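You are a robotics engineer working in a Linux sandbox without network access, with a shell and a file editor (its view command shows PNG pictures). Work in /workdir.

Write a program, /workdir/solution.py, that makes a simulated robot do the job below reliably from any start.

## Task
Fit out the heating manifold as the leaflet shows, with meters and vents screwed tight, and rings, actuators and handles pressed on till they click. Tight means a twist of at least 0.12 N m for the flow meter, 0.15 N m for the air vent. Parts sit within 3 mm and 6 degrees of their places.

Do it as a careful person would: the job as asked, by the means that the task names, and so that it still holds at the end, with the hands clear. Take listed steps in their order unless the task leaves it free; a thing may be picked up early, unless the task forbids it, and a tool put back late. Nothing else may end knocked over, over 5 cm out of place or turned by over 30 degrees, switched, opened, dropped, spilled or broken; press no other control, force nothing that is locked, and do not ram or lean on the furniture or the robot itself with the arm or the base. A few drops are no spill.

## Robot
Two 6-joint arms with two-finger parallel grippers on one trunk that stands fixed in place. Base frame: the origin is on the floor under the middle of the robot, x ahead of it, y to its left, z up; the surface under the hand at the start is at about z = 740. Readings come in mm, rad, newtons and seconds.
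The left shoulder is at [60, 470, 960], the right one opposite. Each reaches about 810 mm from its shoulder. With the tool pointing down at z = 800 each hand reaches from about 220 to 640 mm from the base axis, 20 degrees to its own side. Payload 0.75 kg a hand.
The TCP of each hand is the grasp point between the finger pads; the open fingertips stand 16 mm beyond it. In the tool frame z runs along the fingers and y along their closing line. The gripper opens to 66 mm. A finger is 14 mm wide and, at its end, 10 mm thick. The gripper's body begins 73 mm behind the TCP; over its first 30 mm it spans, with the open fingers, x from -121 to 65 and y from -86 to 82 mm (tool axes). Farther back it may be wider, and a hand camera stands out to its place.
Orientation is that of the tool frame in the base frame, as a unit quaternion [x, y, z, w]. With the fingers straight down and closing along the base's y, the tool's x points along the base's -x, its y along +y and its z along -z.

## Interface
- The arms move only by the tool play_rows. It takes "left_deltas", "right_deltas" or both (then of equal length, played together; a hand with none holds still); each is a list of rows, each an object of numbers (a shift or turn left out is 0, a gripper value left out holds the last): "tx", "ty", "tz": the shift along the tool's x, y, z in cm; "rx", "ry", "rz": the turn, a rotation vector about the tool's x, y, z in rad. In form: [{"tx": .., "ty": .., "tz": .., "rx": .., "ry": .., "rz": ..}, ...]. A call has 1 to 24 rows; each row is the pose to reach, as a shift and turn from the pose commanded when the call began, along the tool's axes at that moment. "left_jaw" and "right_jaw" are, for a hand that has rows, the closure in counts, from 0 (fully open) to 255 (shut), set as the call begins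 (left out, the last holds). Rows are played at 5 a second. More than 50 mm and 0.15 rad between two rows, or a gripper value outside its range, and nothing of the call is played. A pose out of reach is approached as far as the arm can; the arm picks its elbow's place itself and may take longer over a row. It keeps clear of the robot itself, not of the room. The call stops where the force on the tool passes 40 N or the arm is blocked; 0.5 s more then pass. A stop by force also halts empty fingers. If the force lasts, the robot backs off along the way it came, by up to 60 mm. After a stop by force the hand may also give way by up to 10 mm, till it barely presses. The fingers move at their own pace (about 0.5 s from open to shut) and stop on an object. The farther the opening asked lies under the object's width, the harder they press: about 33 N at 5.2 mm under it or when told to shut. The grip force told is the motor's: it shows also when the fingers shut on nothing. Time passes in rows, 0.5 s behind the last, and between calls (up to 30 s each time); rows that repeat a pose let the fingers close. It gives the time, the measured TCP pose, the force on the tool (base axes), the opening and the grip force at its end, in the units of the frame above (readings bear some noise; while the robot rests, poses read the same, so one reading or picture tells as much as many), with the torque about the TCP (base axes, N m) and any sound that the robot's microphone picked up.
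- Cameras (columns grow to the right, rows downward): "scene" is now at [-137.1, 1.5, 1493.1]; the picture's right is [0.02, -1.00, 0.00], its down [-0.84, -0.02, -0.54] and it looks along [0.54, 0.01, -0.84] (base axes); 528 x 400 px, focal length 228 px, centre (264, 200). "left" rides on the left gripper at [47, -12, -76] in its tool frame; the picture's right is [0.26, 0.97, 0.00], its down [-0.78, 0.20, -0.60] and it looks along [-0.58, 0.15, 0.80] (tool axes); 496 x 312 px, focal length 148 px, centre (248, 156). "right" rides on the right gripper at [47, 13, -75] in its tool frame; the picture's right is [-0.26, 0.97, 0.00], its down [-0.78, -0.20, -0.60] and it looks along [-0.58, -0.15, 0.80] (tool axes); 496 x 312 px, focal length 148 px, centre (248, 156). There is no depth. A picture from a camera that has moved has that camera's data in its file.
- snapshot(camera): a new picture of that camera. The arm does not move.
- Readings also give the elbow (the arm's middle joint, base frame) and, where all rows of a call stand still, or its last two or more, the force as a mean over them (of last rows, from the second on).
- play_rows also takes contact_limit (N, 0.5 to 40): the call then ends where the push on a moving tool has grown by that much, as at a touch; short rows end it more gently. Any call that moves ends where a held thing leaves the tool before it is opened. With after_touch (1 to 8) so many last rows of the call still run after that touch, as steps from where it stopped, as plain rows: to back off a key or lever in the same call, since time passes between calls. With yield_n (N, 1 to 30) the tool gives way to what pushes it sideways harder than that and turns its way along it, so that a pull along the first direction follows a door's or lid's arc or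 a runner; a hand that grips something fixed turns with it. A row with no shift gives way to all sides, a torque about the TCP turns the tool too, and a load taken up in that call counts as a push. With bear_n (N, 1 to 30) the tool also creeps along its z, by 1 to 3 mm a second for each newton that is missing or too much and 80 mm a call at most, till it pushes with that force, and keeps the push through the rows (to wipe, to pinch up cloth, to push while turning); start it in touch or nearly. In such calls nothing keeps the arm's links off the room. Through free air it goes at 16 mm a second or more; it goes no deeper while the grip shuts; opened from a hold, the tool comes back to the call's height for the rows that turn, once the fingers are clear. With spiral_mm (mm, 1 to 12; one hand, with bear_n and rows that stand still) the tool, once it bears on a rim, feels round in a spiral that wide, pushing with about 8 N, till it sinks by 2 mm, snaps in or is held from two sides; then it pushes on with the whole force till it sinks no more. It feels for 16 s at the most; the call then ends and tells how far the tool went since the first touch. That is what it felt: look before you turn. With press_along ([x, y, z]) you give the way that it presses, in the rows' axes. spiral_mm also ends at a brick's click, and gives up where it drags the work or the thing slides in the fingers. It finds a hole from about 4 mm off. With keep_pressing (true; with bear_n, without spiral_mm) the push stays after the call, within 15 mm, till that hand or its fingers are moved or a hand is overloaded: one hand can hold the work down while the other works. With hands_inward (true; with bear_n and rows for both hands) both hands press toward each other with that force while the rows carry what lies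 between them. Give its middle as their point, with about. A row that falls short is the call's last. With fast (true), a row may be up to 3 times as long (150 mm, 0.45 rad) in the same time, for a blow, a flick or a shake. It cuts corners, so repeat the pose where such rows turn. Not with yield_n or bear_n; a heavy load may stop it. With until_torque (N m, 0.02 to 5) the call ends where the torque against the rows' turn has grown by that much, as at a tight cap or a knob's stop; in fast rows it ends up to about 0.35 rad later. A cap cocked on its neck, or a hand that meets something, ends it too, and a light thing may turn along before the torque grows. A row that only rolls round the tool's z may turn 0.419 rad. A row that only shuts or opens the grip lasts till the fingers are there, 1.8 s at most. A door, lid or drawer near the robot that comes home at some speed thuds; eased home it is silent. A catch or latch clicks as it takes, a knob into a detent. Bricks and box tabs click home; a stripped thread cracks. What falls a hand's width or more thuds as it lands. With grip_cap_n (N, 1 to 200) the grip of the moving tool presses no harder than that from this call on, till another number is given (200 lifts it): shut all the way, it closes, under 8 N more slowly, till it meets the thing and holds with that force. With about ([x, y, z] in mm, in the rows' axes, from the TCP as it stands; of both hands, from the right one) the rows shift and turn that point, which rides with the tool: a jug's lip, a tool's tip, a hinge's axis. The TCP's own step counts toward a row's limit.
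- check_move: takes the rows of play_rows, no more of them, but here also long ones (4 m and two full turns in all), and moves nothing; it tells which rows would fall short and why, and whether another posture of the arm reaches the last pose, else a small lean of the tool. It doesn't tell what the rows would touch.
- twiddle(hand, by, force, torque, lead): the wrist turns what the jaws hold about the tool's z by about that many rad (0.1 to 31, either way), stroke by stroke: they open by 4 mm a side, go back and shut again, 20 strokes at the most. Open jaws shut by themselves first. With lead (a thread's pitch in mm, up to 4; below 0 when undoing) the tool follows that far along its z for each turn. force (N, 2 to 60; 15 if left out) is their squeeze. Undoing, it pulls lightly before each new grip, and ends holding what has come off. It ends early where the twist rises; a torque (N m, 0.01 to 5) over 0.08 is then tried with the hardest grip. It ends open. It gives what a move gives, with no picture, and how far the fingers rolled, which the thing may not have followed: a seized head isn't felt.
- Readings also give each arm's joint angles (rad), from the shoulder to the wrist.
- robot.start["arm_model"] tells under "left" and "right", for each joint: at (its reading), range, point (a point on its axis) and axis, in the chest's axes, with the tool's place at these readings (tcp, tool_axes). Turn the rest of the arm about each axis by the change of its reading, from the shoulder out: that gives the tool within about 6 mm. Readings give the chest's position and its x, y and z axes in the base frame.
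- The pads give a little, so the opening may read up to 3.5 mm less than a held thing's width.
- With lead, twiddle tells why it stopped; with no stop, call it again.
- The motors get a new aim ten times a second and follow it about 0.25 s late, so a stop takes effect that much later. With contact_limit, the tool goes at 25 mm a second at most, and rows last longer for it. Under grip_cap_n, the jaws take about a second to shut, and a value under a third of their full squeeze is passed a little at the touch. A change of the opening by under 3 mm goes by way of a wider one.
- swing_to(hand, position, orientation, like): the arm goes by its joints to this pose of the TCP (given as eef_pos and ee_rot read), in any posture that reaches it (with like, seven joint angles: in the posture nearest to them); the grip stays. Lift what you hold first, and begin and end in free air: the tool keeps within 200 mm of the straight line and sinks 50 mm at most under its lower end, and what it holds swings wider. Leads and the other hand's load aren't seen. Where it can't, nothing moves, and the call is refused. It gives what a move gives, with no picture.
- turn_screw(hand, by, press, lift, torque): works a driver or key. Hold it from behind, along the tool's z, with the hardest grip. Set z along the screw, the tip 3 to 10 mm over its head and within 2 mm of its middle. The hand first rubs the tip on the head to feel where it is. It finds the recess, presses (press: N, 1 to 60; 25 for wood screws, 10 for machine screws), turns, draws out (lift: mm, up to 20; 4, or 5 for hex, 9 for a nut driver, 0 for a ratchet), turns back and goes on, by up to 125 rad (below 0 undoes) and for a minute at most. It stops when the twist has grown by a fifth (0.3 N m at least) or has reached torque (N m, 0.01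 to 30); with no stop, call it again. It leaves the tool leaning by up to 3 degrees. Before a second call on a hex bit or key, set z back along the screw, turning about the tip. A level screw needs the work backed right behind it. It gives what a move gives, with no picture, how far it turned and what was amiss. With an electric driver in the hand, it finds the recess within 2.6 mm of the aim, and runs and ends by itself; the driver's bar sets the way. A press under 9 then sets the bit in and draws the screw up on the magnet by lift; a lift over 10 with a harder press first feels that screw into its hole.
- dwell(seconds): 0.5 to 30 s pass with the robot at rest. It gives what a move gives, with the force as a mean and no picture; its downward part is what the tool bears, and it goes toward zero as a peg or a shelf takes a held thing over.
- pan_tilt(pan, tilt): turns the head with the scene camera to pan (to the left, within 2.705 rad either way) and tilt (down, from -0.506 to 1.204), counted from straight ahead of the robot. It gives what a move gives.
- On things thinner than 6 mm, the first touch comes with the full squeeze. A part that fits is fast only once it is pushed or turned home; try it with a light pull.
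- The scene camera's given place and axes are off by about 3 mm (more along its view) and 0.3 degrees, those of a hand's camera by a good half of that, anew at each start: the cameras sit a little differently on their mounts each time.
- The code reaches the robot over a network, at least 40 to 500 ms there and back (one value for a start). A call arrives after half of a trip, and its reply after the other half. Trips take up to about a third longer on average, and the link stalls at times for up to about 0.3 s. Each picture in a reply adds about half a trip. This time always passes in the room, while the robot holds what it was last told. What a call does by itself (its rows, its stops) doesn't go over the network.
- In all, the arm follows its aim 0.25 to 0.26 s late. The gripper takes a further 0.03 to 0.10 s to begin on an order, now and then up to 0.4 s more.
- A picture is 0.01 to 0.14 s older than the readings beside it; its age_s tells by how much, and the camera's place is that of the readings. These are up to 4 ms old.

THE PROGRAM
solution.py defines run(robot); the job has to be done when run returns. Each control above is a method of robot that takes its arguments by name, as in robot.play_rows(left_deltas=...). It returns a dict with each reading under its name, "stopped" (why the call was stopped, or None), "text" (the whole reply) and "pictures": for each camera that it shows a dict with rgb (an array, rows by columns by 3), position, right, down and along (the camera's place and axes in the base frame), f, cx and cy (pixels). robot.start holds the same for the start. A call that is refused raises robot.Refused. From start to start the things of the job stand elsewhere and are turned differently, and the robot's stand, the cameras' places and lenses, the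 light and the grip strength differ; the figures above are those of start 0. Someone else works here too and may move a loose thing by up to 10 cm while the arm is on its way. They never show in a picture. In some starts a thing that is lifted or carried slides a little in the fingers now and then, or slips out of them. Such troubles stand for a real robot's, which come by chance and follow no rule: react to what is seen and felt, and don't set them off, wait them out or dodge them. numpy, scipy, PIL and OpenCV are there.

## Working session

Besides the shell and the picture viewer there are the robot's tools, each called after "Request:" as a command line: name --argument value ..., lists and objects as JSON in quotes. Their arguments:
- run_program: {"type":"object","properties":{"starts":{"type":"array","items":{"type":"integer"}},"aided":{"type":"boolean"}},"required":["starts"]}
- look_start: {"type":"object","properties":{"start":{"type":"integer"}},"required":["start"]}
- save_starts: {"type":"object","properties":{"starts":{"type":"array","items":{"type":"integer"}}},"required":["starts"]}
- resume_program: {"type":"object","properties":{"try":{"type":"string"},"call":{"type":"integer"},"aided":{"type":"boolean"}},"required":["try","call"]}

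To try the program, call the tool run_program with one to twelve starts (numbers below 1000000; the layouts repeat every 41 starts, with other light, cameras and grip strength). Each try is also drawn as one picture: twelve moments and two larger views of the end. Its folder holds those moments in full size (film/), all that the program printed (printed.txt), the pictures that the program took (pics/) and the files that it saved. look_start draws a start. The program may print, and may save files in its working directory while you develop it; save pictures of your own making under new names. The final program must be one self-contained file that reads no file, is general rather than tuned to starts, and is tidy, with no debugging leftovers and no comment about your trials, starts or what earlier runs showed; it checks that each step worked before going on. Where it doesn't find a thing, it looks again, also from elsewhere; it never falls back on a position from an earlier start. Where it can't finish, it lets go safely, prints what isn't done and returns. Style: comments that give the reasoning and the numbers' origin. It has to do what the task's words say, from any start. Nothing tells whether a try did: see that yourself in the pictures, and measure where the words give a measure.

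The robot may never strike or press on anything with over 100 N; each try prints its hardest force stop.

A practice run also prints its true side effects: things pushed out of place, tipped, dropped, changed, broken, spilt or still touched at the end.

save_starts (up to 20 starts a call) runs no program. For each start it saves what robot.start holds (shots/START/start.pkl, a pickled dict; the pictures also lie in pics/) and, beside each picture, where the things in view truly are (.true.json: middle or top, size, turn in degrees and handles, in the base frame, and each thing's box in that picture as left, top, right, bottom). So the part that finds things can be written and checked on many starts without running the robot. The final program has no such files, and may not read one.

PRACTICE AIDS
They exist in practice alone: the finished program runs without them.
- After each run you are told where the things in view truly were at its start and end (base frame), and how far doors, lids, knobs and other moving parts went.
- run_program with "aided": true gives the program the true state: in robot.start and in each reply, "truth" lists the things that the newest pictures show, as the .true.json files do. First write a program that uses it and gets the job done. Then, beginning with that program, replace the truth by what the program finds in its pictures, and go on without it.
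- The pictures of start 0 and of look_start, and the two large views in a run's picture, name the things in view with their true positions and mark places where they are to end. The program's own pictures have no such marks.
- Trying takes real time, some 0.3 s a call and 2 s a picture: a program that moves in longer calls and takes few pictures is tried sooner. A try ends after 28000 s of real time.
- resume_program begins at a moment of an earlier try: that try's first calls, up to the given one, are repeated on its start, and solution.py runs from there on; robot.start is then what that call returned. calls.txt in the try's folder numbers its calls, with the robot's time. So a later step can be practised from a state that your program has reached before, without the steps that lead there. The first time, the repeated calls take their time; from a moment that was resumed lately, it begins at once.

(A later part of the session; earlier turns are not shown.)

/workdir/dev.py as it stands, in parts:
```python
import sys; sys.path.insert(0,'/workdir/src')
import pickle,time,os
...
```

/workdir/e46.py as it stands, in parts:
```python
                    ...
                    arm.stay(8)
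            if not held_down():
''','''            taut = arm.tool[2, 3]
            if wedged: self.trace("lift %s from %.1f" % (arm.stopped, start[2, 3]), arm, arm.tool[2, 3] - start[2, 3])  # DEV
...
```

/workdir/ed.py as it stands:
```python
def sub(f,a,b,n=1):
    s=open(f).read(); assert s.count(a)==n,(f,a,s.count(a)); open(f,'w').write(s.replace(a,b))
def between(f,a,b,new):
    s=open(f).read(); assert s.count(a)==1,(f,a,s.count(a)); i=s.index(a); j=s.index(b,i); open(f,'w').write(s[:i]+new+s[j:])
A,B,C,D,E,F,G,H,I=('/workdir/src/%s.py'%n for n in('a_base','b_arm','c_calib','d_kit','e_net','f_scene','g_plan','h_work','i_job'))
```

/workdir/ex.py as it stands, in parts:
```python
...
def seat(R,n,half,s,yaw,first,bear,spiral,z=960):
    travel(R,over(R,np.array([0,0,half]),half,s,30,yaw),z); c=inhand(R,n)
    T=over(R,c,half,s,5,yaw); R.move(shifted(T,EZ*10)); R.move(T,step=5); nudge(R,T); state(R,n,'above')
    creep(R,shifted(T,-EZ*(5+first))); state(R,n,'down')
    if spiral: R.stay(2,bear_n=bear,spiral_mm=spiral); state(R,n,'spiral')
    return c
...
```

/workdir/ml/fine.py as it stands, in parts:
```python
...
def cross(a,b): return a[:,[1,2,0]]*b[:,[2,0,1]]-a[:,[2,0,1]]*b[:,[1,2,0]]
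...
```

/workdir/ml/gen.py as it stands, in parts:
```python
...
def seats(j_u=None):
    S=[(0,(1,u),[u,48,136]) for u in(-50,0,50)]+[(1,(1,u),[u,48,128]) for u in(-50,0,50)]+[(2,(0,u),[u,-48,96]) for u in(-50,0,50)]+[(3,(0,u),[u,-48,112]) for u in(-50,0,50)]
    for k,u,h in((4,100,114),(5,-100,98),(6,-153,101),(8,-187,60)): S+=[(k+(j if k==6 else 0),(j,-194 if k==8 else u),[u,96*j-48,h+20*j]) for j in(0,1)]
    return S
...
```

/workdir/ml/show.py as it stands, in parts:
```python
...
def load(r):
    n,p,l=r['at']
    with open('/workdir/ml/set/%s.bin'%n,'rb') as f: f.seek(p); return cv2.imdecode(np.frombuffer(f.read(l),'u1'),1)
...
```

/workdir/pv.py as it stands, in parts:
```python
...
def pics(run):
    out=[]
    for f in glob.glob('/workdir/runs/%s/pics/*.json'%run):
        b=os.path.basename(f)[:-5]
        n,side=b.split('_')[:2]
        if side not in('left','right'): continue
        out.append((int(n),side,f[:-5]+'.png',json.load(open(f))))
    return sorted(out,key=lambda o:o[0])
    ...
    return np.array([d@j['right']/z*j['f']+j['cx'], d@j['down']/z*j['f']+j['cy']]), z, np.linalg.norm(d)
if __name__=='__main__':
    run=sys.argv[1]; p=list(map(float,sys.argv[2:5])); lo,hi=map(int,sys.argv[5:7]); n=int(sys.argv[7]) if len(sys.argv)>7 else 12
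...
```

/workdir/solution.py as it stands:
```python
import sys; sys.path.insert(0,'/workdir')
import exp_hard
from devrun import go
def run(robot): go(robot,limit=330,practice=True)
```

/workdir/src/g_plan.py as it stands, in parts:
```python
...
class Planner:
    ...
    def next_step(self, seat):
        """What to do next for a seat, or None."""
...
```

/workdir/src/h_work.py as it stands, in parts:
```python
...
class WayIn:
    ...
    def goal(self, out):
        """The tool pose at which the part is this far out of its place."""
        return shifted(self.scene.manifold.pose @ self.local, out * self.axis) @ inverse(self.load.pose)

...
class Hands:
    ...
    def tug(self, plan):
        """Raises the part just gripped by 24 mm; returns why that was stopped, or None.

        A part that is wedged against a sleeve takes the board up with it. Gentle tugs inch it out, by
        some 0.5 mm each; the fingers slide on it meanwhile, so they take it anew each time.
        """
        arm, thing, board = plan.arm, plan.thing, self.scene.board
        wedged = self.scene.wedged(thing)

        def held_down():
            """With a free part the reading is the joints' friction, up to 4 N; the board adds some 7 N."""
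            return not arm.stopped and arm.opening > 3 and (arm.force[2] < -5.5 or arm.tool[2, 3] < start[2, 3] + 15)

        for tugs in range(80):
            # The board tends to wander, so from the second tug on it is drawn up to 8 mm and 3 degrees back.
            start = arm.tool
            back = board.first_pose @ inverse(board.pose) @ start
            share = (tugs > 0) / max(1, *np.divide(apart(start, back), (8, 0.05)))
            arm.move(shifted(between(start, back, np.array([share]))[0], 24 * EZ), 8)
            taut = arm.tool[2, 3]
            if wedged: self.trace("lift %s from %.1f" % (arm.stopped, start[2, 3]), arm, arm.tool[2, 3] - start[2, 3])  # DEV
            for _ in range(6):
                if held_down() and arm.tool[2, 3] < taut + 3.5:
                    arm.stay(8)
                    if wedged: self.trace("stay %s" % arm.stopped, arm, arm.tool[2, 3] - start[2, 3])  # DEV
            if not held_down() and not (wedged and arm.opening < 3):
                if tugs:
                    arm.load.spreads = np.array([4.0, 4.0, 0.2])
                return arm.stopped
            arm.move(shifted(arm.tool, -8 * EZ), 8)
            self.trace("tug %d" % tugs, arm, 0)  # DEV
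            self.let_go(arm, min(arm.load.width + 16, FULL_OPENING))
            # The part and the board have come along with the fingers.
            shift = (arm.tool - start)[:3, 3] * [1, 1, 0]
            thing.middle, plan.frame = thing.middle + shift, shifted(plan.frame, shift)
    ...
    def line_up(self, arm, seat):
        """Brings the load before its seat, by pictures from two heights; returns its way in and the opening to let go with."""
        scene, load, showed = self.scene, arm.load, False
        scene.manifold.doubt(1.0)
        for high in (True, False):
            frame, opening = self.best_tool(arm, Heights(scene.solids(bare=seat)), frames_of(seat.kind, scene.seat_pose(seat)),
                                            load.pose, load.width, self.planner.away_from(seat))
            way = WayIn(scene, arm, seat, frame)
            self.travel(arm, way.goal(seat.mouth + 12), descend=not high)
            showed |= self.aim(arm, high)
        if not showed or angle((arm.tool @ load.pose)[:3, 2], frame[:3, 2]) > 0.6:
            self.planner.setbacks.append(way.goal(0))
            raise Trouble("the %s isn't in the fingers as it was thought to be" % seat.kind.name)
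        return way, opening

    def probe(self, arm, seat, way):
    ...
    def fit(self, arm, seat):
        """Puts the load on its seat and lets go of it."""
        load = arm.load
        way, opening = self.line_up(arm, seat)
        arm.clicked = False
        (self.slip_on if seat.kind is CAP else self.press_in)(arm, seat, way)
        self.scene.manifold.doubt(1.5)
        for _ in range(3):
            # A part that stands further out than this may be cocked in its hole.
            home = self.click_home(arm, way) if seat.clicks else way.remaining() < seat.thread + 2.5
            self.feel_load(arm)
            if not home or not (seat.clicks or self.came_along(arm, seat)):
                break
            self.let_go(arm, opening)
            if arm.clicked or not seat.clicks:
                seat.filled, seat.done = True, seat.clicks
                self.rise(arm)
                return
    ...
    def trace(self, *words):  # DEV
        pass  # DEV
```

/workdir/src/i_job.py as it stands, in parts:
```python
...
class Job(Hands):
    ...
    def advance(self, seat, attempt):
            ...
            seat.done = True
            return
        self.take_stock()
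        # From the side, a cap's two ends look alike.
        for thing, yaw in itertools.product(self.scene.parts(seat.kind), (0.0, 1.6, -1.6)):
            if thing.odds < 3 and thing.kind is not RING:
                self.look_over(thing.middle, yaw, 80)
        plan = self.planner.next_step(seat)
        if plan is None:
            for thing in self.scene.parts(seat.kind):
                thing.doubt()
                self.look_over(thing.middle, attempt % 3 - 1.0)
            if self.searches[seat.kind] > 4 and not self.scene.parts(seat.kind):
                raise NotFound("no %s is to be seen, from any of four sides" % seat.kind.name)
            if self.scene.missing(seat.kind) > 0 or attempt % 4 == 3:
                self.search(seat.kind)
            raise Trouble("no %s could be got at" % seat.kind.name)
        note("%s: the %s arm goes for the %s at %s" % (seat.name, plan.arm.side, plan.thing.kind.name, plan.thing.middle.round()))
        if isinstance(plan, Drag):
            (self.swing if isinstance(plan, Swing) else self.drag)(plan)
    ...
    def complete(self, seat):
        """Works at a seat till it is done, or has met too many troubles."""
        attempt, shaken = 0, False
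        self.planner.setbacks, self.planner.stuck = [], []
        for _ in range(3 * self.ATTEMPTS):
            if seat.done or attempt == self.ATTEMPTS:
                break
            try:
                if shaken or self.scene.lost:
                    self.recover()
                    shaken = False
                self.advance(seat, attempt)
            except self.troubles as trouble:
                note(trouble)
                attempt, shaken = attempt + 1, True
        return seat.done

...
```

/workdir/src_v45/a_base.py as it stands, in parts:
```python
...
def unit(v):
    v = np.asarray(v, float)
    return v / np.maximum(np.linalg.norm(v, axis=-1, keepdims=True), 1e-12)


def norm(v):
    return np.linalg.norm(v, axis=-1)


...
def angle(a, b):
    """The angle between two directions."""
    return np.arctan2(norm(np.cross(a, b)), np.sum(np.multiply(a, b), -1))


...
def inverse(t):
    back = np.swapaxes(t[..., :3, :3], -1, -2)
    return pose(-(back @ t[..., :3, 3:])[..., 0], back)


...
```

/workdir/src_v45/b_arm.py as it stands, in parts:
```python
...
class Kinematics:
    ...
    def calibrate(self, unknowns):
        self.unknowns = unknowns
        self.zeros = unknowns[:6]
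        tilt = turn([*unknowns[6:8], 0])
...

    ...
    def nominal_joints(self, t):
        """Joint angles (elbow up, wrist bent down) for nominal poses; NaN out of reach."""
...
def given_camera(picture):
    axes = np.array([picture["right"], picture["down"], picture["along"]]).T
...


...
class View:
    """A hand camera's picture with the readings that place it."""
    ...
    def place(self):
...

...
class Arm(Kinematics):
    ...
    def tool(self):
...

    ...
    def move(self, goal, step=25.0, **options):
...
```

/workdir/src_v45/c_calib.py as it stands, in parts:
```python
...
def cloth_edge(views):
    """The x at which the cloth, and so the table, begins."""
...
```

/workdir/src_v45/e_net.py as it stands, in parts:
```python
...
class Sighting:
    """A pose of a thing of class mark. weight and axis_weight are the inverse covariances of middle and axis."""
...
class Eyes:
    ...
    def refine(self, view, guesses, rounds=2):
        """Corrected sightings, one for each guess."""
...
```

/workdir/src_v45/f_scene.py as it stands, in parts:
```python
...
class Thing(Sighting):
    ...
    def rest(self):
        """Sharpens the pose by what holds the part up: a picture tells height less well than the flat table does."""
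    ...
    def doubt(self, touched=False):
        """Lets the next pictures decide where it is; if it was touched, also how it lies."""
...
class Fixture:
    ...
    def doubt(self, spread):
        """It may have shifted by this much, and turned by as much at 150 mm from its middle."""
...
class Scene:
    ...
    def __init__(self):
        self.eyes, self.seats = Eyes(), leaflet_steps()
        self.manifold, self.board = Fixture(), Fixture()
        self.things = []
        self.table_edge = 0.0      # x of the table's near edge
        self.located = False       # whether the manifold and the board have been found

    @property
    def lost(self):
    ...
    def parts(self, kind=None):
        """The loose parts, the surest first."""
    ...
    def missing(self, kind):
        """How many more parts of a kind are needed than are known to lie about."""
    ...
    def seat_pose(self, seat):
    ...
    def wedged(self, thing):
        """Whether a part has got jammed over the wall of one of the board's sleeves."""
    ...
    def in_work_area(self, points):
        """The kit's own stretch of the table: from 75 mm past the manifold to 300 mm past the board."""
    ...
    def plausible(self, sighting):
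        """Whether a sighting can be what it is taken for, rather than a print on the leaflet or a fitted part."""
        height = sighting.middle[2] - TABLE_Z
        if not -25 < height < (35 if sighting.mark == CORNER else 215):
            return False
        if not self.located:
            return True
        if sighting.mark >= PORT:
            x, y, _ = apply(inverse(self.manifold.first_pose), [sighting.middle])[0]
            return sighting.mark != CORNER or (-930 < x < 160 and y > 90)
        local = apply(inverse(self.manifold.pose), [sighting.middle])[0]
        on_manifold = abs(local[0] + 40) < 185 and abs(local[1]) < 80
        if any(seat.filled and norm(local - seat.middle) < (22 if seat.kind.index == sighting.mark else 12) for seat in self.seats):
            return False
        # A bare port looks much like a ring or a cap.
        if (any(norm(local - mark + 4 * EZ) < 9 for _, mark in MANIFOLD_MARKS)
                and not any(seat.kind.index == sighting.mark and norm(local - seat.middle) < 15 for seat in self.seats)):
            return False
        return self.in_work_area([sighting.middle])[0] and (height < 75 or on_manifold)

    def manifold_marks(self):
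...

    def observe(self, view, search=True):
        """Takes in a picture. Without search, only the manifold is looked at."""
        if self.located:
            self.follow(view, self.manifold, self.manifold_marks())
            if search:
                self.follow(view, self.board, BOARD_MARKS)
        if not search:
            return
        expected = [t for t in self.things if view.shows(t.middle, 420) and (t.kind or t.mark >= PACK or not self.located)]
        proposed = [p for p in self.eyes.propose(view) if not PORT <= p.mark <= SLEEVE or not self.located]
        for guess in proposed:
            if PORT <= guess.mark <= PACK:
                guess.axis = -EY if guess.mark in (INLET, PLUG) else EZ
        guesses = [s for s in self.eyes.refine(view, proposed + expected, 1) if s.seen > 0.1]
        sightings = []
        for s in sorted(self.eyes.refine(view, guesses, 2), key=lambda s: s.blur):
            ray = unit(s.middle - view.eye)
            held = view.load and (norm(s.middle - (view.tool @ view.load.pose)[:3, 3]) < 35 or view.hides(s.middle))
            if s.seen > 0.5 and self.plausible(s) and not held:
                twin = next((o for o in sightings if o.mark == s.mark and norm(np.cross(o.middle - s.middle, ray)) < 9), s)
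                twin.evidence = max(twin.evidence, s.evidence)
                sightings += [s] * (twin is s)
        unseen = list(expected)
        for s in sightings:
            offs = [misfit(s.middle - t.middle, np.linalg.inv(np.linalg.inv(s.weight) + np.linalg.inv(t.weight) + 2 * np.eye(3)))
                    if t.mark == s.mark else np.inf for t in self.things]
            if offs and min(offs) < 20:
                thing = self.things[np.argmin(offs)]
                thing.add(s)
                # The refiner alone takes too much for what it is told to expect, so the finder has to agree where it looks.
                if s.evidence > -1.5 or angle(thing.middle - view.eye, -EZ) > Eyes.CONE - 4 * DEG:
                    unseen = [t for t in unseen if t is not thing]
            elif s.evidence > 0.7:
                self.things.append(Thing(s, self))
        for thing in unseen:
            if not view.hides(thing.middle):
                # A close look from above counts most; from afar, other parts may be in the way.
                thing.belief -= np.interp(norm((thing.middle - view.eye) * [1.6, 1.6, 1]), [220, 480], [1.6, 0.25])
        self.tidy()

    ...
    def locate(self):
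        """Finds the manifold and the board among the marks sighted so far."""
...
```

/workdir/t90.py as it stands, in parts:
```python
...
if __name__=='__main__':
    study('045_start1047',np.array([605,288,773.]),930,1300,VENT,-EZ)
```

```bash
cd /workdir; cat > e47.py <<'E'
from ed import *
# back to the tug as it was
sub(H,'''            if wedged: self.trace("lift %s from %.1f" % (arm.stopped, start[2, 3]), arm, arm.tool[2, 3] - start[2, 3])  # DEV
''','')
sub(H,'''                    if wedged: self.trace("stay %s" % arm.stopped, arm, arm.tool[2, 3] - start[2, 3])  # DEV
            if not held_down() and not (wedged and arm.opening < 3):
''','''            if not held_down():
''')
sub(H,'''        wedged = self.scene.wedged(thing)
''','')
# the way back is the one by which it came
sub(H,'''        self.scene.manifold.doubt(1.5)
        for _ in range(3):
''','''        self.scene.manifold.doubt(1.5)
        tried, back = way.goal(0), way.goal(seat.mouth + 10)
        for _ in range(3):
''')
sub(H,'''        self.planner.setbacks.append(way.goal(0))
        self.planner.stuck.append(arm)
        arm.move(way.goal(seat.mouth + 10), 6)
''','''        self.planner.setbacks.append(tried)
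        self.planner.stuck.append(arm)
        arm.move(back, 6)
''')
# re-reading
sub(F,'''        self.located = False       # whether the manifold and the board have been found
''','''        self.located = False       # whether the manifold and the board have been found
        self.elusive = None        # a kind of which a part has been sought in vain
''')
sub(F,'''        return self.in_work_area([sighting.middle])[0] and (height < 75 or on_manifold)
''','''        # Off the manifold, nothing that a part may lie on is higher than a sleeve.
        return self.in_work_area([sighting.middle])[0] and (on_manifold or height < min(75, 48 + KINDS[sighting.mark].length / 2))
''')
sub(F,'''    def observe(self, view, search=True):
''','''    def second_guesses(self, view, proposed):
        """The finder takes a part in a rare pose for another kind, so what no known part explains may be the elusive one."""
        known = [t.middle for t in self.parts() if t.kind is not self.elusive and t.belief > 1.2 and self.missing(t.kind) >= 0]
        known += [self.seat_pose(seat)[:3, 3] for seat in self.seats if seat.filled]
        guesses = []
        for p in proposed:
            ray = unit(p.middle - view.eye)
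            if p.mark < PORT and p.mark != self.elusive.index and p.evidence > 0 and all(
                    norm(np.cross(middle - view.eye, ray)) > 16 for middle in known):
                guesses.append(Sighting(self.elusive.index, view.eye + ray * (TABLE_Z + 25 - view.eye[2]) / ray[2], p.axis, p.wing))
                guesses[-1].evidence = p.evidence
        return [s for s in self.eyes.refine(view, guesses, 3) if s.seen > 0.97]

    def observe(self, view, search=True):
''')
sub(F,'''        guesses = [s for s in self.eyes.refine(view, proposed + expected, 1) if s.seen > 0.1]
''','''        if self.elusive and self.located:
            proposed += self.second_guesses(view, proposed)
        guesses = [s for s in self.eyes.refine(view, proposed + expected, 1) if s.seen > 0.1]
''')
sub(I,'''        if plan is None:
''','''        if plan is None:
            if self.searches[seat.kind]:
                self.scene.elusive = seat.kind
''')
sub(I,'''        self.planner.setbacks, self.planner.stuck = [], []
''','''        self.planner.setbacks, self.planner.stuck, self.scene.elusive = [], [], None
''')
E
python e47.py; cat > t91.py <<'E'
import sys; sys.path.insert(0,'/workdir/src')
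from dev import *
from i_job import *
import pv,copy
class R:
    class Refused(Exception): pass
def replay(run,start):
    r=R(); r.start=pickle.load(open('/workdir/shots/%d/start.pkl'%start,'rb')); r.start.setdefault('text',''); job=Job(r); views=[]
    for k,side,png,j in pv.pics(run):
        if k==0: continue
        a=job.arms[side=='right']; pic=dict(j,rgb=cv2.imread(png)[...,::-1].copy()); a.q=a.nominal_joints(given_camera(pic)@inverse(a.mount)); a.opening=66
        v=View(a,pic); v.k=k; views.append(v)
    print(calibrate(job.arms,views[:32])); sc=job.scene; sc.table_edge=cloth_edge(views[:32])
    for v in views: v.place()
    for v in views[:32]: sc.observe(v)
    print(sc.locate(),[len(sc.parts(k)) for k in KINDS]); return job,views
if __name__=='__main__':
    job,views=replay('045_start1047',1047); sc=job.scene
    for s in sc.seats[:13]: s.filled=s.done=True
    sc.things=[t for t in sc.things if not t.kind or t.mark>4]
    for v in views:
        if 935<v.k<1028: sc.observe(v)
    print([(t.mark,t.middle.round().tolist(),round(t.belief,1)) for t in sc.parts()])
    keep=copy.copy(sc.things)
    sc.elusive=VENT
    for v in views:
        if 1028<=v.k<1130:
            sc.observe(v); print(v.k,[(t.mark,t.middle.round().tolist(),round(t.axis[2],1),round(t.belief,1)) for t in sc.parts() if t.mark<5],end='\n' if any(t.mark<5 for t in sc.parts()) else ' ')
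        if v.k==1041:
            p=job.planner.next_step(sc.seats[13]); print('PLAN',p and (p.thing.kind.name,p.cost,p.arm.side,p.rest is not None and p.rest[:3,2]))
E
```

```text
(no output)
```

Request:
save_starts --starts '[1047]'

```text
shots/1047: start.pkl, pics/000_scene.true.json, pics/000_right.true.json, pics/000_left.true.json
```

```bash
cd /workdir; time python t91.py 2>&1 | sed -E 's/np.float64\(([^)]*)\)/\1/g; s/np.int64\(([^)]*)\)/\1/g' | cut -c1-260 | head -40
```

```text
(3191, 0.36463540222243374)
True [3, 3, 3, 3, 2, 2, 1, 1, 2]
[(7, [313.0, 200.0, 751.0], 4.0), (8, [395.0, -52.0, 764.0], 4.0), (8, [312.0, -117.0, 750.0], 4.0), (5, [405.0, 282.0, 757.0], 4.0), (6, [526.0, -29.0, 764.0], 4.0), (5, [436.0, 64.0, 771.0], 4.0), (3, [485.0, -300.0, 810.0], 1.0)]
1028 [(3, [485.0, -300.0, 810.0], 0.9, 1.0), (4, [612.0, 293.0, 745.0], -1.0, 0.7)]
1030 [(3, [485.0, -300.0, 810.0], 0.9, 1.0)]
1032 [(3, [485.0, -300.0, 810.0], 0.9, 1.0)]
1034 [(3, [485.0, -300.0, 810.0], 0.9, 1.0)]
1036 [(3, [485.0, -300.0, 810.0], 0.9, 1.0)]
1038 [(3, [485.0, -300.0, 810.0], 0.9, 1.0), (4, [607.0, 286.0, 773.0], -1.0, 0.8)]
1041 [(4, [609.0, 288.0, 773.0], -1.0, 1.8), (3, [485.0, -300.0, 810.0], 0.9, 1.0)]
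PLAN ('air vent', 10.702117337048863, 'left', array([-0.  , -1.  ,  0.05]))
1043 [(4, [609.0, 288.0, 773.0], -1.0, 1.8), (3, [485.0, -300.0, 810.0], 0.9, 1.0)]
1045 [(4, [609.0, 288.0, 773.0], -1.0, 1.8), (3, [485.0, -300.0, 810.0], 0.9, 1.0)]
1047 [(4, [609.0, 288.0, 773.0], -1.0, 1.8), (3, [485.0, -300.0, 810.0], 0.9, 1.0)]
1049 [(4, [609.0, 288.0, 773.0], -1.0, 1.8), (3, [485.0, -300.0, 810.0], 0.9, 1.0)]
1051 [(4, [609.0, 288.0, 773.0], -1.0, 1.8), (3, [485.0, -300.0, 810.0], 0.9, 1.0)]
1053 [(4, [609.0, 288.0, 773.0], -1.0, 1.8), (3, [485.0, -300.0, 810.0], 0.9, 1.0)]
1055 [(4, [609.0, 288.0, 773.0], -1.0, 1.8), (3, [485.0, -300.0, 810.0], 0.9, 1.0)]
1057 [(4, [609.0, 288.0, 773.0], -1.0, 1.8), (3, [485.0, -300.0, 810.0], 0.9, 1.0)]
1059 [(4, [609.0, 288.0, 773.0], -1.0, 1.8), (3, [485.0, -300.0, 810.0], 0.9, 1.0)]
1061 [(4, [608.0, 288.0, 773.0], -1.0, 2.4), (3, [485.0, -300.0, 810.0], 0.9, 1.0)]
1063 [(4, [609.0, 288.0, 773.0], -1.0, 3.3), (3, [485.0, -300.0, 810.0], 0.9, 1.0)]
1068 [(4, [609.0, 288.0, 773.0], -1.0, 3.3), (3, [485.0, -300.0, 810.0], 0.9, 1.0)]
1070 [(4, [609.0, 288.0, 773.0], -1.0, 3.3), (3, [485.0, -300.0, 810.0], 0.9, 1.0)]
1072 [(4, [609.0, 288.0, 773.0], -1.0, 3.3), (3, [485.0, -300.0, 810.0], 0.9, 1.0)]
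1074 [(4, [609.0, 288.0, 773.0], -1.0, 3.3)]
1076 [(4, [609.0, 288.0, 773.0], -1.0, 3.3)]
1078 [(4, [609.0, 288.0, 773.0], -1.0, 3.3)]
1080 [(4, [609.0, 288.0, 773.0], -1.0, 3.3)]
1082 [(4, [609.0, 288.0, 773.0], -1.0, 3.3)]
1084 [(4, [609.0, 288.0, 773.0], -1.0, 3.3)]
1086 [(4, [609.0, 288.0, 773.0], -1.0, 3.3)]
1089 [(4, [609.0, 288.0, 773.0], -1.0, 3.3)]
1091 [(4, [609.0, 288.0, 773.0], -1.0, 3.3)]
1093 [(4, [609.0, 288.0, 773.0], -1.0, 3.3)]
1096 [(4, [609.0, 288.0, 773.0], -1.0, 3.8)]
1098 [(4, [609.0, 289.0, 773.0], -1.0, 2.3)]
1100 [(4, [609.0, 289.0, 773.0], -1.0, 2.3)]
1102 [(4, [609.0, 289.0, 773.0], -1.0, 1.6)]
1104 [(4, [609.0, 288.0, 773.0], -1.0, 1.9)]
real	0m23.592s
user	0m32.874s
sys	0m0.863s
```

```bash
cd /workdir; cat > e48.py <<'E'
from ed import *
sub(F,'''                if s.evidence > -1.5 or angle(thing.middle - view.eye, -EZ) > Eyes.CONE - 4 * DEG:
''','''                excused = angle(thing.middle - view.eye, -EZ) > Eyes.CONE - 4 * DEG or (thing.mark < PORT and thing.kind is self.elusive)
                if s.evidence > -1.5 or excused:
''')
E
python e48.py; python t91.py 2>&1 | sed -E 's/np.float64\(([^)]*)\)/\1/g; s/np.int64\(([^)]*)\)/\1/g' | cut -c1-160 | sed -n '4,12p;36,46p'; timeout 200 python tplan.py 100 101 2>&1 | tail -5 | cut -c1-200; cp -r src src_v47; python mk.py solution.py; python undef.py solution.py; ls -l solution.py; grep -n "def came_along" -A50 solution.py | cut -c1-150
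```

```text
1028 [(3, [485.0, -300.0, 810.0], 0.9, 1.0), (4, [612.0, 293.0, 745.0], -1.0, 0.7)]
1030 [(3, [485.0, -300.0, 810.0], 0.9, 1.0), (4, [611.0, 291.0, 749.0], -1.0, 0.7)]
1032 [(3, [485.0, -300.0, 810.0], 0.9, 1.0), (4, [610.0, 289.0, 760.0], -1.0, 0.7)]
1034 [(3, [485.0, -300.0, 810.0], 0.9, 1.0), (4, [610.0, 289.0, 760.0], -1.0, 0.7)]
1036 [(3, [485.0, -300.0, 810.0], 0.9, 1.0), (4, [610.0, 288.0, 763.0], -1.0, 0.7)]
1038 [(4, [609.0, 288.0, 766.0], -1.0, 1.5), (3, [485.0, -300.0, 810.0], 0.9, 1.0)]
1041 [(4, [609.0, 288.0, 767.0], -1.0, 2.5), (3, [485.0, -300.0, 810.0], 0.9, 1.0)]
PLAN ('air vent', 10.738557055040046, 'left', array([ 0.5 , -0.86,  0.05]))
1043 [(4, [609.0, 288.0, 767.0], -1.0, 2.5), (3, [485.0, -300.0, 810.0], 0.9, 1.0)]
1096 [(4, [609.0, 288.0, 772.0], -1.0, 4.0)]
1098 [(4, [609.0, 288.0, 770.0], -1.0, 4.0)]
1100 [(4, [609.0, 288.0, 770.0], -1.0, 4.0)]
1102 [(4, [609.0, 288.0, 772.0], -1.0, 4.0)]
1104 [(4, [609.0, 288.0, 770.0], -1.0, 4.0)]
1106 [(4, [609.0, 288.0, 770.0], -1.0, 4.0)]
1108 [(4, [609.0, 288.0, 770.0], -1.0, 4.0)]
1110 [(4, [608.0, 288.0, 772.0], -1.0, 4.0)]
1112 [(4, [608.0, 288.0, 772.0], -1.0, 4.0)]
1114 [(4, [609.0, 288.0, 772.0], -1.0, 4.0)]
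1116 [(4, [609.0, 288.0, 772.0], -1.0, 4.0)]
{'flow meter': (696, 2226), 'lock ring': (369, 744), 'valve insert': (359, 1442), 'actuator': (370, 746), 'air vent': (555, 1110), 'thermometer': (456, 994), 'blue handle': (1913, 23442), 'red handle'
100 [401.5  95. ] 32s .>. [RESCUE metR104:1.8+0>104]  metL104:10.8>95 >..>.>.>.>.>..>.>.>.>...>.>.> et cR56:3.5. .
101 [401.5  95. ] 28s ..>.>.>.>..>.>..>. tuatL96:6.9>90 .. r veR112:8.0>87 .... [DRAG red handle [-38. -14.   0.] [ 0.  0. -1.] 3.8] >. et cR48:6.0. .
592320 bytes 6058 lines
unused globals ['run']
unused methods []
trace 0
-rw-r--r-- 1 agent agent 592320 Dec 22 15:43 solution.py
2196:    def came_along(self, arm, seat):
2197-        """Whether a picture bears out that the load has gone in with the hand.
2198-
2199-        On a rim it may swivel or slide in the fingers instead, or slip down beside the hole, and would then fall when let go.
2200-        """
2201-        load = arm.load
2202-        load.spreads, load.odds = np.maximum(load.spreads, [2.5, 2.5, 0.12]), max(load.odds, 6.0)
2203-        self.aim(arm, False)
2204-        foot = seat.kind.length / 2 * EZ
2205-        x, y, out = apply(inverse(self.scene.seat_pose(seat)) @ arm.tool @ load.pose, [-foot])[0] + foot
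2206-        return np.hypot(x, y) < 9 and out < seat.thread + 7
2207-
2208-    def fit(self, arm, seat):
2209-        """Puts the load on its seat and lets go of it."""
2210-        load = arm.load
2211-        way, opening = self.line_up(arm, seat)
2212-        arm.clicked = False
2213-        (self.slip_on if seat.kind is CAP else self.press_in)(arm, seat, way)
2214-        self.scene.manifold.doubt(1.5)
2215-        tried, back = way.goal(0), way.goal(seat.mouth + 10)
2216-        for _ in range(3):
2217-            # A part that stands further out than this may be cocked in its hole.
2218-            home = self.click_home(arm, way) if seat.clicks else way.remaining() < seat.thread + 2.5
2219-            self.feel_load(arm)
2220-            if not home or not (seat.clicks or self.came_along(arm, seat)):
2221-                break
2222-            self.let_go(arm, opening)
2223-            if arm.clicked or not seat.clicks:
2224-                seat.filled, seat.done = True, seat.clicks
2225-                self.rise(arm)
2226-                return
2227-            # The catch has popped out again under the opening fingers.
2228-            arm.grip(0)
2229-            arm.load = load
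2230-        short = way.remaining()
2231-        self.planner.setbacks.append(tried)
2232-        self.planner.stuck.append(arm)
2233-        arm.move(back, 6)
2234-        # It may have slid in the fingers, or have been taken end for end.
2235-        load.spreads, load.odds = np.maximum(load.spreads, [2.0, 2.0, 0.08]), min(load.odds, 2.5)
2236-        if seat.kind is RING and short < 0.5:
2237-            # A ring looks the same either way up, but upside down it goes home without a click.
2238-            load.reverse(5.0)
2239-            raise Trouble("the %s is upside down" % seat.name)
2240-        raise Stuck("the %s stuck %.0f mm short" % (seat.name, short))
2241-
2242-    def sits(self, seat, allowed):
2243-        """Whether pictures show a part in its seat, at most so far out; and all that they show of it."""
2244-        scene, sightings, outs, weights = self.scene, [], [], []
2245-        for yaw in (0.0, 1.3, -1.3, 2.2):
2246-            view = self.look_over(scene.seat_pose(seat)[:3, 3], yaw, 70, search=False)
```

Request:
run_program --starts '[1031,1032,1033,1034]'

```text
start 1031: the program ran to its end; ended at 3004 s after 1593 calls; force stops 0; side effects: none; picture: runs/048_start1031/film.png
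truly, at the start (base frame, mm): valve insert middle [567.0, 301.0, 755.0], turned 108.0 degrees; valve insert middle [569.0, 373.0, 755.0], turned -71.0 degrees; valve insert middle [529.0, -7.0, 755.0], turned 127.0 degrees; dial thermometer middle [252.0, 94.0, 757.0], turned 164.0 degrees; inlet cap middle [384.0, 115.0, 764.0], turned 88.0 degrees; dial thermometer middle [496.0, 174.0, 771.0], turned 93.0 degrees; inlet cap middle [433.0, -1.0, 750.0], turned 44.0 degrees; flow meter middle [348.0, 384.0, 776.0], turned -12.0 degrees; lock ring middle [384.0, 297.0, 760.0], turned -3.0 degrees; valve actuator middle [485.0, 340.0, 780.0], turned -146.0 degrees; flow meter middle [334.0, 180.0, 790.0], turned -95.0 degrees; lock ring middle [466.0, 400.0, 746.0], turned -98.0 degrees; valve actuator middle [588.0, 232.0, 766.0], turned 149.0 degrees; flow meter middle [323.0, -14.0, 776.0], turned 170.0 degrees; lock ring middle [308.0, 94.0, 760.0], turned 18.0 degrees; valve actuator middle [517.0, 245.0, 780.0], turned 172.0 degrees
truly, at the end (base frame, mm): dial thermometer middle [334.0, -152.0, 838.0], turned -90.0 degrees; inlet cap middle [421.0, -55.0, 820.0], turned -174.0 degrees; dial thermometer middle [430.0, -143.0, 858.0], turned 85.0 degrees; inlet cap middle [326.0, -65.0, 800.0], turned -174.0 degrees; flow meter middle [435.0, -192.0, 876.0], turned -22.0 degrees; lock ring middle [435.0, -192.0, 868.0], turned -4.0 degrees; valve actuator middle [349.0, -302.0, 852.0], turned -151.0 degrees; flow meter middle [440.0, -242.0, 876.0], turned -81.0 degrees; lock ring middle [440.0, -242.0, 868.0], turned -94.0 degrees; valve actuator middle [339.0, -202.0, 852.0], turned 143.0 degrees; flow meter middle [445.0, -292.0, 876.0], turned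 175.0 degrees; lock ring middle [445.0, -292.0, 868.0], turned 22.0 degrees; valve actuator middle [344.0, -252.0, 852.0], turned 169.0 degrees; air vent middle [450.0, -342.0, 874.0], turned -52.0 degrees; red wing handle middle [425.0, -90.0, 861.0], turned 95.0 degrees; air vent middle [354.0, -351.0, 854.0], turned -125.0 degrees
n the blue bar at 0: the left arm goes for the actuator at [528. 234. 780.]
actuator on the blue bar at 0: the right arm goes for the actuator at [324.  62. 780.]
actuator on the blue bar at -50: the left arm goes for the actuator at [599. 220. 766.]
actuator on the blue bar at -50: the right arm goes for the actuator at [324.  62. 780.]
air vent on the red bar at 100: the left arm goes for the air vent at [424. 422. 774.]
air vent on the red bar at 100: the right arm goes for the air vent at [328.  70. 788.]
air vent on the blue bar at 100: the left arm goes for the air vent at [535. 434. 773.]
air vent on the blue bar at 100: the right arm goes for the air vent at [328.  70. 788.]
thermometer on the red bar at -100: the left arm goes for the thermometer at [506. 164. 771.]
thermometer on the red bar at -100: the right arm goes for the thermometer at [328.  70. 771.]
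thermometer on the blue bar at -100: the left arm goes for the thermometer at [241. 125. 757.]
thermometer on the blue bar at -100: the right arm goes for the thermometer at [328.  70. 773.]
the thermometer isn't where it was
looking for a missing thermometer
thermometer on the blue bar at -100: the right arm goes for the thermometer at [327.  72. 773.]
the thermometer isn't where it was
looking for a missing thermometer
thermometer on the blue bar at -100: the right arm goes for the thermometer at [328.  72. 773.]
the thermometer isn't where it was
looking for a missing thermometer
thermometer on the blue bar at -100: the right arm goes for the thermometer at [327.  71. 773.]
blue handle on the blue bar at -153: the left arm goes for the blue handle at [407. 214. 765.]
the blue handle slipped out
looking for a missing blue handle
blue handle on the blue bar at -153: the left arm goes for the blue handle at [413. 231. 760.]
blue handle on the blue bar at -153: the left arm goes for the blue handle at [388. 422. 746.]
blue handle on the blue bar at -153: the left arm goes for the blue handle at [328. 142. 764.]
red handle on the red bar at -153: the left arm goes for the red handle at [255.  12. 750.]
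red handle on the red bar at -153: the right arm goes for the red handle at [328.  70. 764.]
inlet cap on the red bar at -187: the left arm goes for the inlet cap at [392. 107. 764.]
inlet cap on the blue bar at -187: the right arm goes for the inlet cap at [331. -71. 801.]
the inlet cap isn't where it was
inlet cap on the blue bar at -187: the left arm goes for the inlet cap at [439. -10. 750.]

start 1032: the program ran to its end; ended at 2344 s after 1409 calls; force stops 0; side effects: none; picture: runs/048_start1032/film.png
truly, at the start (base frame, mm): valve insert middle [418.0, 92.0, 769.0], turned -52.0 degrees; valve insert middle [595.0, 114.0, 755.0], turned -178.0 degrees; valve insert middle [532.0, 12.0, 769.0], turned -42.0 degrees; dial thermometer middle [603.0, 239.0, 757.0], turned 6.0 degrees; inlet cap middle [573.0, 178.0, 750.0], turned 4.0 degrees; dial thermometer middle [473.0, 181.0, 771.0], turned -130.0 degrees; inlet cap middle [358.0, -112.0, 750.0], turned 105.0 degrees; flow meter middle [264.0, 279.0, 776.0], turned 140.0 degrees; lock ring middle [320.0, 329.0, 746.0], turned -178.0 degrees; valve actuator middle [413.0, 316.0, 766.0], turned 65.0 degrees; flow meter middle [243.0, 123.0, 776.0], turned -105.0 degrees; lock ring middle [300.0, 83.0, 760.0], turned -3.0 degrees; valve actuator middle [489.0, 255.0, 780.0], turned -9.0 degrees; flow meter middle [441.0, 60.0, 764.0], turned -121.0 degrees; lock ring middle [358.0, 68.0, 760.0], turned -163.0 degrees; valve actuator middle [516.0, 104.0, 780.0], turned -50.0 degrees
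truly, at the end (base frame, mm): dial thermometer middle [354.0, -243.0, 838.0], turned -25.0 degrees; inlet cap middle [357.0, -156.0, 799.0], turned -1.0 degrees; dial thermometer middle [450.0, -245.0, 858.0], turned -130.0 degrees; inlet cap middle [453.0, -158.0, 820.0], turned 179.0 degrees; flow meter middle [448.0, -345.0, 876.0], turned 139.0 degrees; lock ring middle [449.0, -295.0, 868.0], turned -179.0 degrees; valve actuator middle [352.0, -343.0, 852.0], turned 124.0 degrees; flow meter middle [447.0, -395.0, 876.0], turned -106.0 degrees; lock ring middle [448.0, -345.0, 868.0], turned 33.0 degrees; valve actuator middle [351.0, -393.0, 852.0], turned -10.0 degrees; flow meter middle [449.0, -295.0, 876.0], turned 59.0 degrees; lock ring middle [447.0, -395.0, 868.0], turned -165.0 degrees; valve actuator middle [353.0, -293.0, 852.0], turned -1.0 degrees; air vent middle [350.0, -443.0, 854.0], turned 35.0 degrees; red wing handle middle [452.0, -192.0, 861.0], turned -92.0 degrees; air vent middle [446.0, -445.0, 874.0], turned 35.0 degrees
s for the valve insert at [328.  22. 770.]
valve insert on the blue bar at 0: the left arm goes for the valve insert at [596. 117. 755.]
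valve insert on the blue bar at 0: the right arm goes for the valve insert at [336.  30. 770.]
valve insert on the blue bar at -50: the left arm goes for the valve insert at [534.  14. 770.]
valve insert on the blue bar at -50: the right arm goes for the valve insert at [328.  22. 770.]
actuator on the blue bar at 50: the left arm goes for the actuator at [489. 257. 780.]
actuator on the blue bar at 50: the right arm goes for the actuator at [360.  38. 780.]
actuator on the blue bar at 0: the left arm goes for the actuator at [413. 318. 766.]
actuator on the blue bar at 0: the right arm goes for the actuator at [360.  38. 780.]
actuator on the blue bar at -50: the left arm goes for the actuator at [517. 106. 780.]
actuator on the blue bar at -50: the right arm goes for the actuator at [360.  38. 780.]
air vent on the red bar at 100: the right arm goes for the air vent at [369. -41. 788.]
air vent on the blue bar at 100: the left arm goes for the air vent at [541. 317. 774.]
air vent on the blue bar at 100: the right arm goes for the air vent at [332.  -2. 788.]
thermometer on the red bar at -100: the left arm goes for the thermometer at [474. 183. 771.]
thermometer on the red bar at -100: the right arm goes for the thermometer at [332.  -2. 771.]
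thermometer on the blue bar at -100: the left arm goes for the thermometer at [604. 241. 757.]
thermometer on the blue bar at -100: the right arm goes for the thermometer at [332.  -2. 771.]
blue handle on the blue bar at -153: the right arm goes for the blue handle at [ 535. -131.  750.]
blue handle on the blue bar at -153: the right arm goes for the blue handle at [332.  -2. 764.]
red handle on the red bar at -153: the left arm goes for the red handle at [255.  37. 754.]
red handle on the red bar at -153: the right arm goes for the red handle at [332.  -2. 764.]
inlet cap on the red bar at -187: the right arm goes for the inlet cap at [ 359. -156.  799.]
the inlet cap isn't where it was
inlet cap on the red bar at -187: the right arm goes for the inlet cap at [ 360. -111.  750.]
inlet cap on the blue bar at -187: the left arm goes for the inlet cap at [574. 181. 750.]
there is no room for the hand
inlet cap on the blue bar at -187: the left arm goes for the inlet cap at [574. 181. 750.]
inlet cap on the blue bar at -187: the right arm goes for the inlet cap at [368.  34. 764.]

start 1033: the program ran to its end; ended at 2278 s after 1300 calls; force stops 0; side effects: none; picture: runs/048_start1033/film.png
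truly, at the start (base frame, mm): valve insert middle [545.0, 64.0, 769.0], turned 71.0 degrees; valve insert middle [431.0, 83.0, 769.0], turned 88.0 degrees; valve insert middle [495.0, 75.0, 769.0], turned 52.0 degrees; dial thermometer middle [418.0, 306.0, 757.0], turned 90.0 degrees; inlet cap middle [366.0, -100.0, 750.0], turned 161.0 degrees; dial thermometer middle [389.0, 136.0, 771.0], turned 116.0 degrees; inlet cap middle [494.0, -10.0, 764.0], turned 50.0 degrees; flow meter middle [364.0, 311.0, 776.0], turned 178.0 degrees; lock ring middle [490.0, 274.0, 755.0], turned -86.0 degrees; valve actuator middle [629.0, 322.0, 760.0], turned -180.0 degrees; flow meter middle [431.0, -2.0, 790.0], turned -28.0 degrees; lock ring middle [409.0, 207.0, 760.0], turned 82.0 degrees; valve actuator middle [664.0, 160.0, 766.0], turned 167.0 degrees; flow meter middle [351.0, -7.0, 776.0], turned 107.0 degrees; lock ring middle [599.0, 222.0, 760.0], turned 166.0 degrees; valve actuator middle [547.0, -132.0, 760.0], turned 7.0 degrees
truly, at the end (base frame, mm): dial thermometer middle [455.0, -243.0, 838.0], turned -102.0 degrees; inlet cap middle [458.0, -156.0, 799.0], turned 178.0 degrees; dial thermometer middle [551.0, -247.0, 858.0], turned -5.0 degrees; inlet cap middle [553.0, -159.0, 819.0], turned -175.0 degrees; flow meter middle [549.0, -296.0, 876.0], turned -24.0 degrees; valve actuator middle [452.0, -343.0, 852.0], turned 75.0 degrees; flow meter middle [548.0, -346.0, 876.0], turned -30.0 degrees; valve actuator middle [450.0, -393.0, 852.0], turned -157.0 degrees; flow meter middle [546.0, -396.0, 876.0], turned 47.0 degrees; lock ring middle [546.0, -396.0, 868.0], turned 174.0 degrees; valve actuator middle [453.0, -293.0, 852.0], turned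 -67.0 degrees; air vent middle [449.0, -443.0, 854.0], turned 104.0 degrees; red wing handle middle [552.0, -193.0, 861.0], turned -92.0 degrees; air vent middle [544.0, -446.0, 874.0], turned -155.0 degrees; blue wing handle middle [456.0, -190.0, 841.0], turned -92.0 degrees; brown site box right front ear middle [373.0, 612.0, 741.0], turned to -0.0 degrees (shut 90.0, open 0.0)
truly, parts that move: brown site box right front ear turns from 90 (shut) to 0 (open) degrees: -0 at the start, -0 to -0 on the way, -0 at the end
g at [405. 207. 761.]
lock ring on the red bar at 0: the right arm goes for the lock ring at [420.  -6. 760.]
lock ring on the red bar at -50: the left arm goes for the lock ring at [486. 274. 755.]
lock ring on the red bar at -50: the right arm goes for the lock ring at [420.  -6. 760.]
valve insert on the blue bar at 50: the left arm goes for the valve insert at [492.  75. 769.]
valve insert on the blue bar at 50: the right arm goes for the valve insert at [404. -38. 770.]
valve insert on the blue bar at 0: the left arm goes for the valve insert at [428.  83. 769.]
valve insert on the blue bar at 0: the right arm goes for the valve insert at [420.  -6. 770.]
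valve insert on the blue bar at -50: the left arm goes for the valve insert at [542.  64. 769.]
valve insert on the blue bar at -50: the right arm goes for the valve insert at [404. -38. 770.]
actuator on the blue bar at 50: the left arm goes for the actuator at [661. 160. 766.]
actuator on the blue bar at 50: the right arm goes for the actuator at [420.  -6. 780.]
actuator on the blue bar at 0: the left arm goes for the actuator at [626. 322. 760.]
actuator on the blue bar at 0: the right arm goes for the actuator at [420.  -6. 780.]
actuator on the blue bar at -50: the right arm goes for the actuator at [ 545. -132.  759.]
actuator on the blue bar at -50: the right arm goes for the actuator at [420.  -6. 774.]
air vent on the red bar at 100: the right arm goes for the air vent at [627. -36. 788.]
air vent on the blue bar at 100: the left arm goes for the air vent at [465. 174. 784.]
air vent on the blue bar at 100: the right arm goes for the air vent at [420.  -6. 788.]
thermometer on the red bar at -100: the right arm goes for the thermometer at [385. 136. 771.]
thermometer on the blue bar at -100: the left arm goes for the thermometer at [414. 306. 757.]
thermometer on the blue bar at -100: the right arm goes for the thermometer at [420.  -6. 771.]
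blue handle on the blue bar at -153: the right arm goes for the blue handle at [386.  66. 764.]
red handle on the red bar at -153: the left arm goes for the red handle at [570. 297. 751.]
red handle on the red bar at -153: the right arm goes for the red handle at [424.  34. 764.]
inlet cap on the red bar at -187: the right arm goes for the inlet cap at [491. -10. 764.]
inlet cap on the red bar at -187: the right arm goes for the inlet cap at [428.  -2. 773.]
inlet cap on the blue bar at -187: the right arm goes for the inlet cap at [ 363. -101.  750.]

start 1034: the program ran to its end; ended at 2778 s after 1480 calls; force stops 0; side effects: none; picture: runs/048_start1034/film.png
truly, at the start (base frame, mm): valve insert middle [309.0, 287.0, 755.0], turned -54.0 degrees; valve insert middle [296.0, 45.0, 755.0], turned -162.0 degrees; valve insert middle [623.0, 282.0, 755.0], turned 136.0 degrees; dial thermometer middle [640.0, 353.0, 757.0], turned -25.0 degrees; inlet cap middle [383.0, 307.0, 764.0], turned 38.0 degrees; dial thermometer middle [488.0, 1.0, 757.0], turned -74.0 degrees; inlet cap middle [335.0, -5.0, 750.0], turned -93.0 degrees; flow meter middle [391.0, 83.0, 790.0], turned 59.0 degrees; lock ring middle [295.0, 196.0, 746.0], turned 109.0 degrees; valve actuator middle [433.0, 413.0, 760.0], turned 87.0 degrees; flow meter middle [296.0, 91.0, 776.0], turned -165.0 degrees; lock ring middle [536.0, 377.0, 754.0], turned 137.0 degrees; valve actuator middle [564.0, -2.0, 766.0], turned -4.0 degrees; flow meter middle [613.0, 237.0, 776.0], turned -177.0 degrees; lock ring middle [381.0, 203.0, 760.0], turned -177.0 degrees; valve actuator middle [514.0, 127.0, 780.0], turned -76.0 degrees
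truly, at the end (base frame, mm): dial thermometer middle [445.0, -147.0, 858.0], turned -10.0 degrees; inlet cap middle [421.0, -64.0, 820.0], turned -163.0 degrees; dial thermometer middle [354.0, -175.0, 838.0], turned 97.0 degrees; inlet cap middle [329.0, -91.0, 799.0], turned 17.0 degrees; flow meter middle [475.0, -243.0, 876.0], turned 35.0 degrees; lock ring middle [475.0, -243.0, 868.0], turned -155.0 degrees; valve actuator middle [383.0, -270.0, 852.0], turned -73.0 degrees; flow meter middle [489.0, -291.0, 876.0], turned -149.0 degrees; lock ring middle [460.0, -195.0, 868.0], turned -74.0 degrees; valve actuator middle [368.0, -223.0, 852.0], turned 3.0 degrees; flow meter middle [460.0, -195.0, 876.0], turned 180.0 degrees; lock ring middle [489.0, -291.0, 868.0], turned -151.0 degrees; valve actuator middle [397.0, -318.0, 852.0], turned -100.0 degrees; air vent middle [503.0, -339.0, 874.0], turned 146.0 degrees; red wing handle middle [431.0, -96.0, 861.0], turned -73.0 degrees; air vent middle [411.0, -366.0, 854.0], turned -142.0 degrees
284. 756.]
valve insert on the blue bar at -50: the right arm goes for the valve insert at [288.  22. 756.]
actuator on the blue bar at 50: the left arm goes for the actuator at [514. 122. 780.]
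actuator on the blue bar at 50: the right arm goes for the actuator at [388.  74. 780.]
actuator on the blue bar at 0: the left arm goes for the actuator at [435. 408. 760.]
actuator on the blue bar at 0: the right arm goes for the actuator at [388.  74. 780.]
actuator on the blue bar at -50: the left arm goes for the air vent at [555.  50. 789.]
actuator on the blue bar at -50: the left arm goes for the actuator at [562.  -7. 766.]
actuator on the blue bar at -50: the right arm goes for the actuator at [388.  74. 780.]
air vent on the red bar at 100: the right arm goes for the air vent at [441. 114. 788.]
air vent on the blue bar at 100: the left arm goes for the air vent at [424. 426. 774.]
air vent on the blue bar at 100: the right arm goes for the air vent at [384.  82. 788.]
thermometer on the red bar at -100: the right arm goes for the thermometer at [487.  -3. 757.]
the thermometer isn't where it was
looking for a missing thermometer
thermometer on the red bar at -100: the left arm goes for the thermometer at [641. 348. 757.]
thermometer on the red bar at -100: the right arm goes for the thermometer at [372.  90. 771.]
thermometer on the blue bar at -100: the right arm goes for the flow meter at [ 495. -277.  851.]
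the flow meter isn't where it was
no thermometer could be got at
no thermometer could be got at
thermometer on the blue bar at -100: the right arm goes for the thermometer at [502. -78. 757.]
thermometer on the blue bar at -100: the left arm goes for the thermometer at [502. -78. 757.]
thermometer on the blue bar at -100: the right arm goes for the thermometer at [380. 118. 773.]
there is no room for the hand
thermometer on the blue bar at -100: the right arm goes for the thermometer at [383. 118. 773.]
blue handle on the blue bar at -153: the right arm goes for the blue handle at [404.  -1. 750.]
red handle on the red bar at -153: the left arm goes for the red handle at [524. 233. 765.]
red handle on the red bar at -153: the right arm goes for the red handle at [360.  62. 764.]
inlet cap on the red bar at -187: the left arm goes for the inlet cap at [384. 304. 764.]
inlet cap on the blue bar at -187: the left arm goes for the inlet cap at [333.  -8. 750.]
inlet cap on the blue bar at -187: the right arm goes for the inlet cap at [384.  82. 764.]
```

```bash
cd /workdir; for r in runs/048_* runs/045_start102[6-9]; do echo $r $(stat -c '%y' $r/solution.py $r/pics/000_left.png $r/film.png $r/printed.txt | cut -c12-19 | tr '\n' ' ') $(ls -t --full-time $r/pics | tail -1 | cut -c40-70); done; uptime; ps aux --sort=-%cpu | head -5 | cut -c1-160; for r in runs/048_*; do echo $r; grep -a -v "arm goes for" $r/printed.txt | cut -c1-100; done
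```

```text
runs/048_start1031 15:44:04 00:00:00 00:00:00 16:45:29 -01 00:00:00.000000000 +0000 99
runs/048_start1032 15:44:03 00:00:00 00:00:00 16:33:42 -01 00:00:00.000000000 +0000 98
runs/048_start1033 15:44:05 00:00:00 00:00:00 16:32:10 -01 00:00:00.000000000 +0000 99
runs/048_start1034 15:44:04 00:00:00 00:00:00 16:41:39 -01 00:00:00.000000000 +0000 95
runs/045_start1026 13:15:31 00:00:00 00:00:00 13:51:32 -01 00:00:00.000000000 +0000 97
runs/045_start1027 13:14:42 00:00:00 00:00:00 14:03:14 -01 00:00:00.000000000 +0000 96
runs/045_start1028 13:14:42 00:00:00 00:00:00 13:59:53 -01 00:00:00.000000000 +0000 98
runs/045_start1029 13:15:02 00:00:00 00:00:00 13:58:18 -01 00:00:00.000000000 +0000 94
 17:07:48 up  5:11,  0 users,  load average: 0.00, 0.00, 0.00
USER       PID %CPU %MEM    VSZ   RSS TTY      STAT START   TIME COMMAND
root         1  0.5  0.3  65972 13616 ?        S<Ll 11:55   1:46 /process_api --firecracker-init --addr 0.0.0.0:2024 --max-ws-buffer-size 32768 --block-local-co
root      4759  0.0  0.0      0     0 ?        I    15:32   0:01 [kworker/1:2-events]
root      4753  0.0  0.0      0     0 ?        I    15:31   0:01 [kworker/0:2-cgroup_pidlist_destroy]
runs/048_start1031
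calibration: 3551 pairs agree, to 0.44 mm
something is in the way of the flow meter on the red bar at -50
the valve insert slipped out
looking for a missing valve insert
the valve insert slipped out
looking for a missing valve insert
the thermometer isn't where it was
looking for a missing thermometer
the thermometer isn't where it was
looking for a missing thermometer
the thermometer isn't where it was
looking for a missing thermometer
the blue handle slipped out
looking for a missing blue handle
the inlet cap isn't where it was
runs/048_start1032
calibration: 3143 pairs agree, to 0.41 mm
the lock ring isn't where it was
looking for a missing lock ring
the inlet cap isn't where it was
there is no room for the hand
runs/048_start1033
calibration: 2530 pairs agree, to 0.40 mm
runs/048_start1034
calibration: 3144 pairs agree, to 0.38 mm
the thermometer isn't where it was
looking for a missing thermometer
the flow meter isn't where it was
no thermometer could be got at
no thermometer could be got at
there is no room for the hand
```

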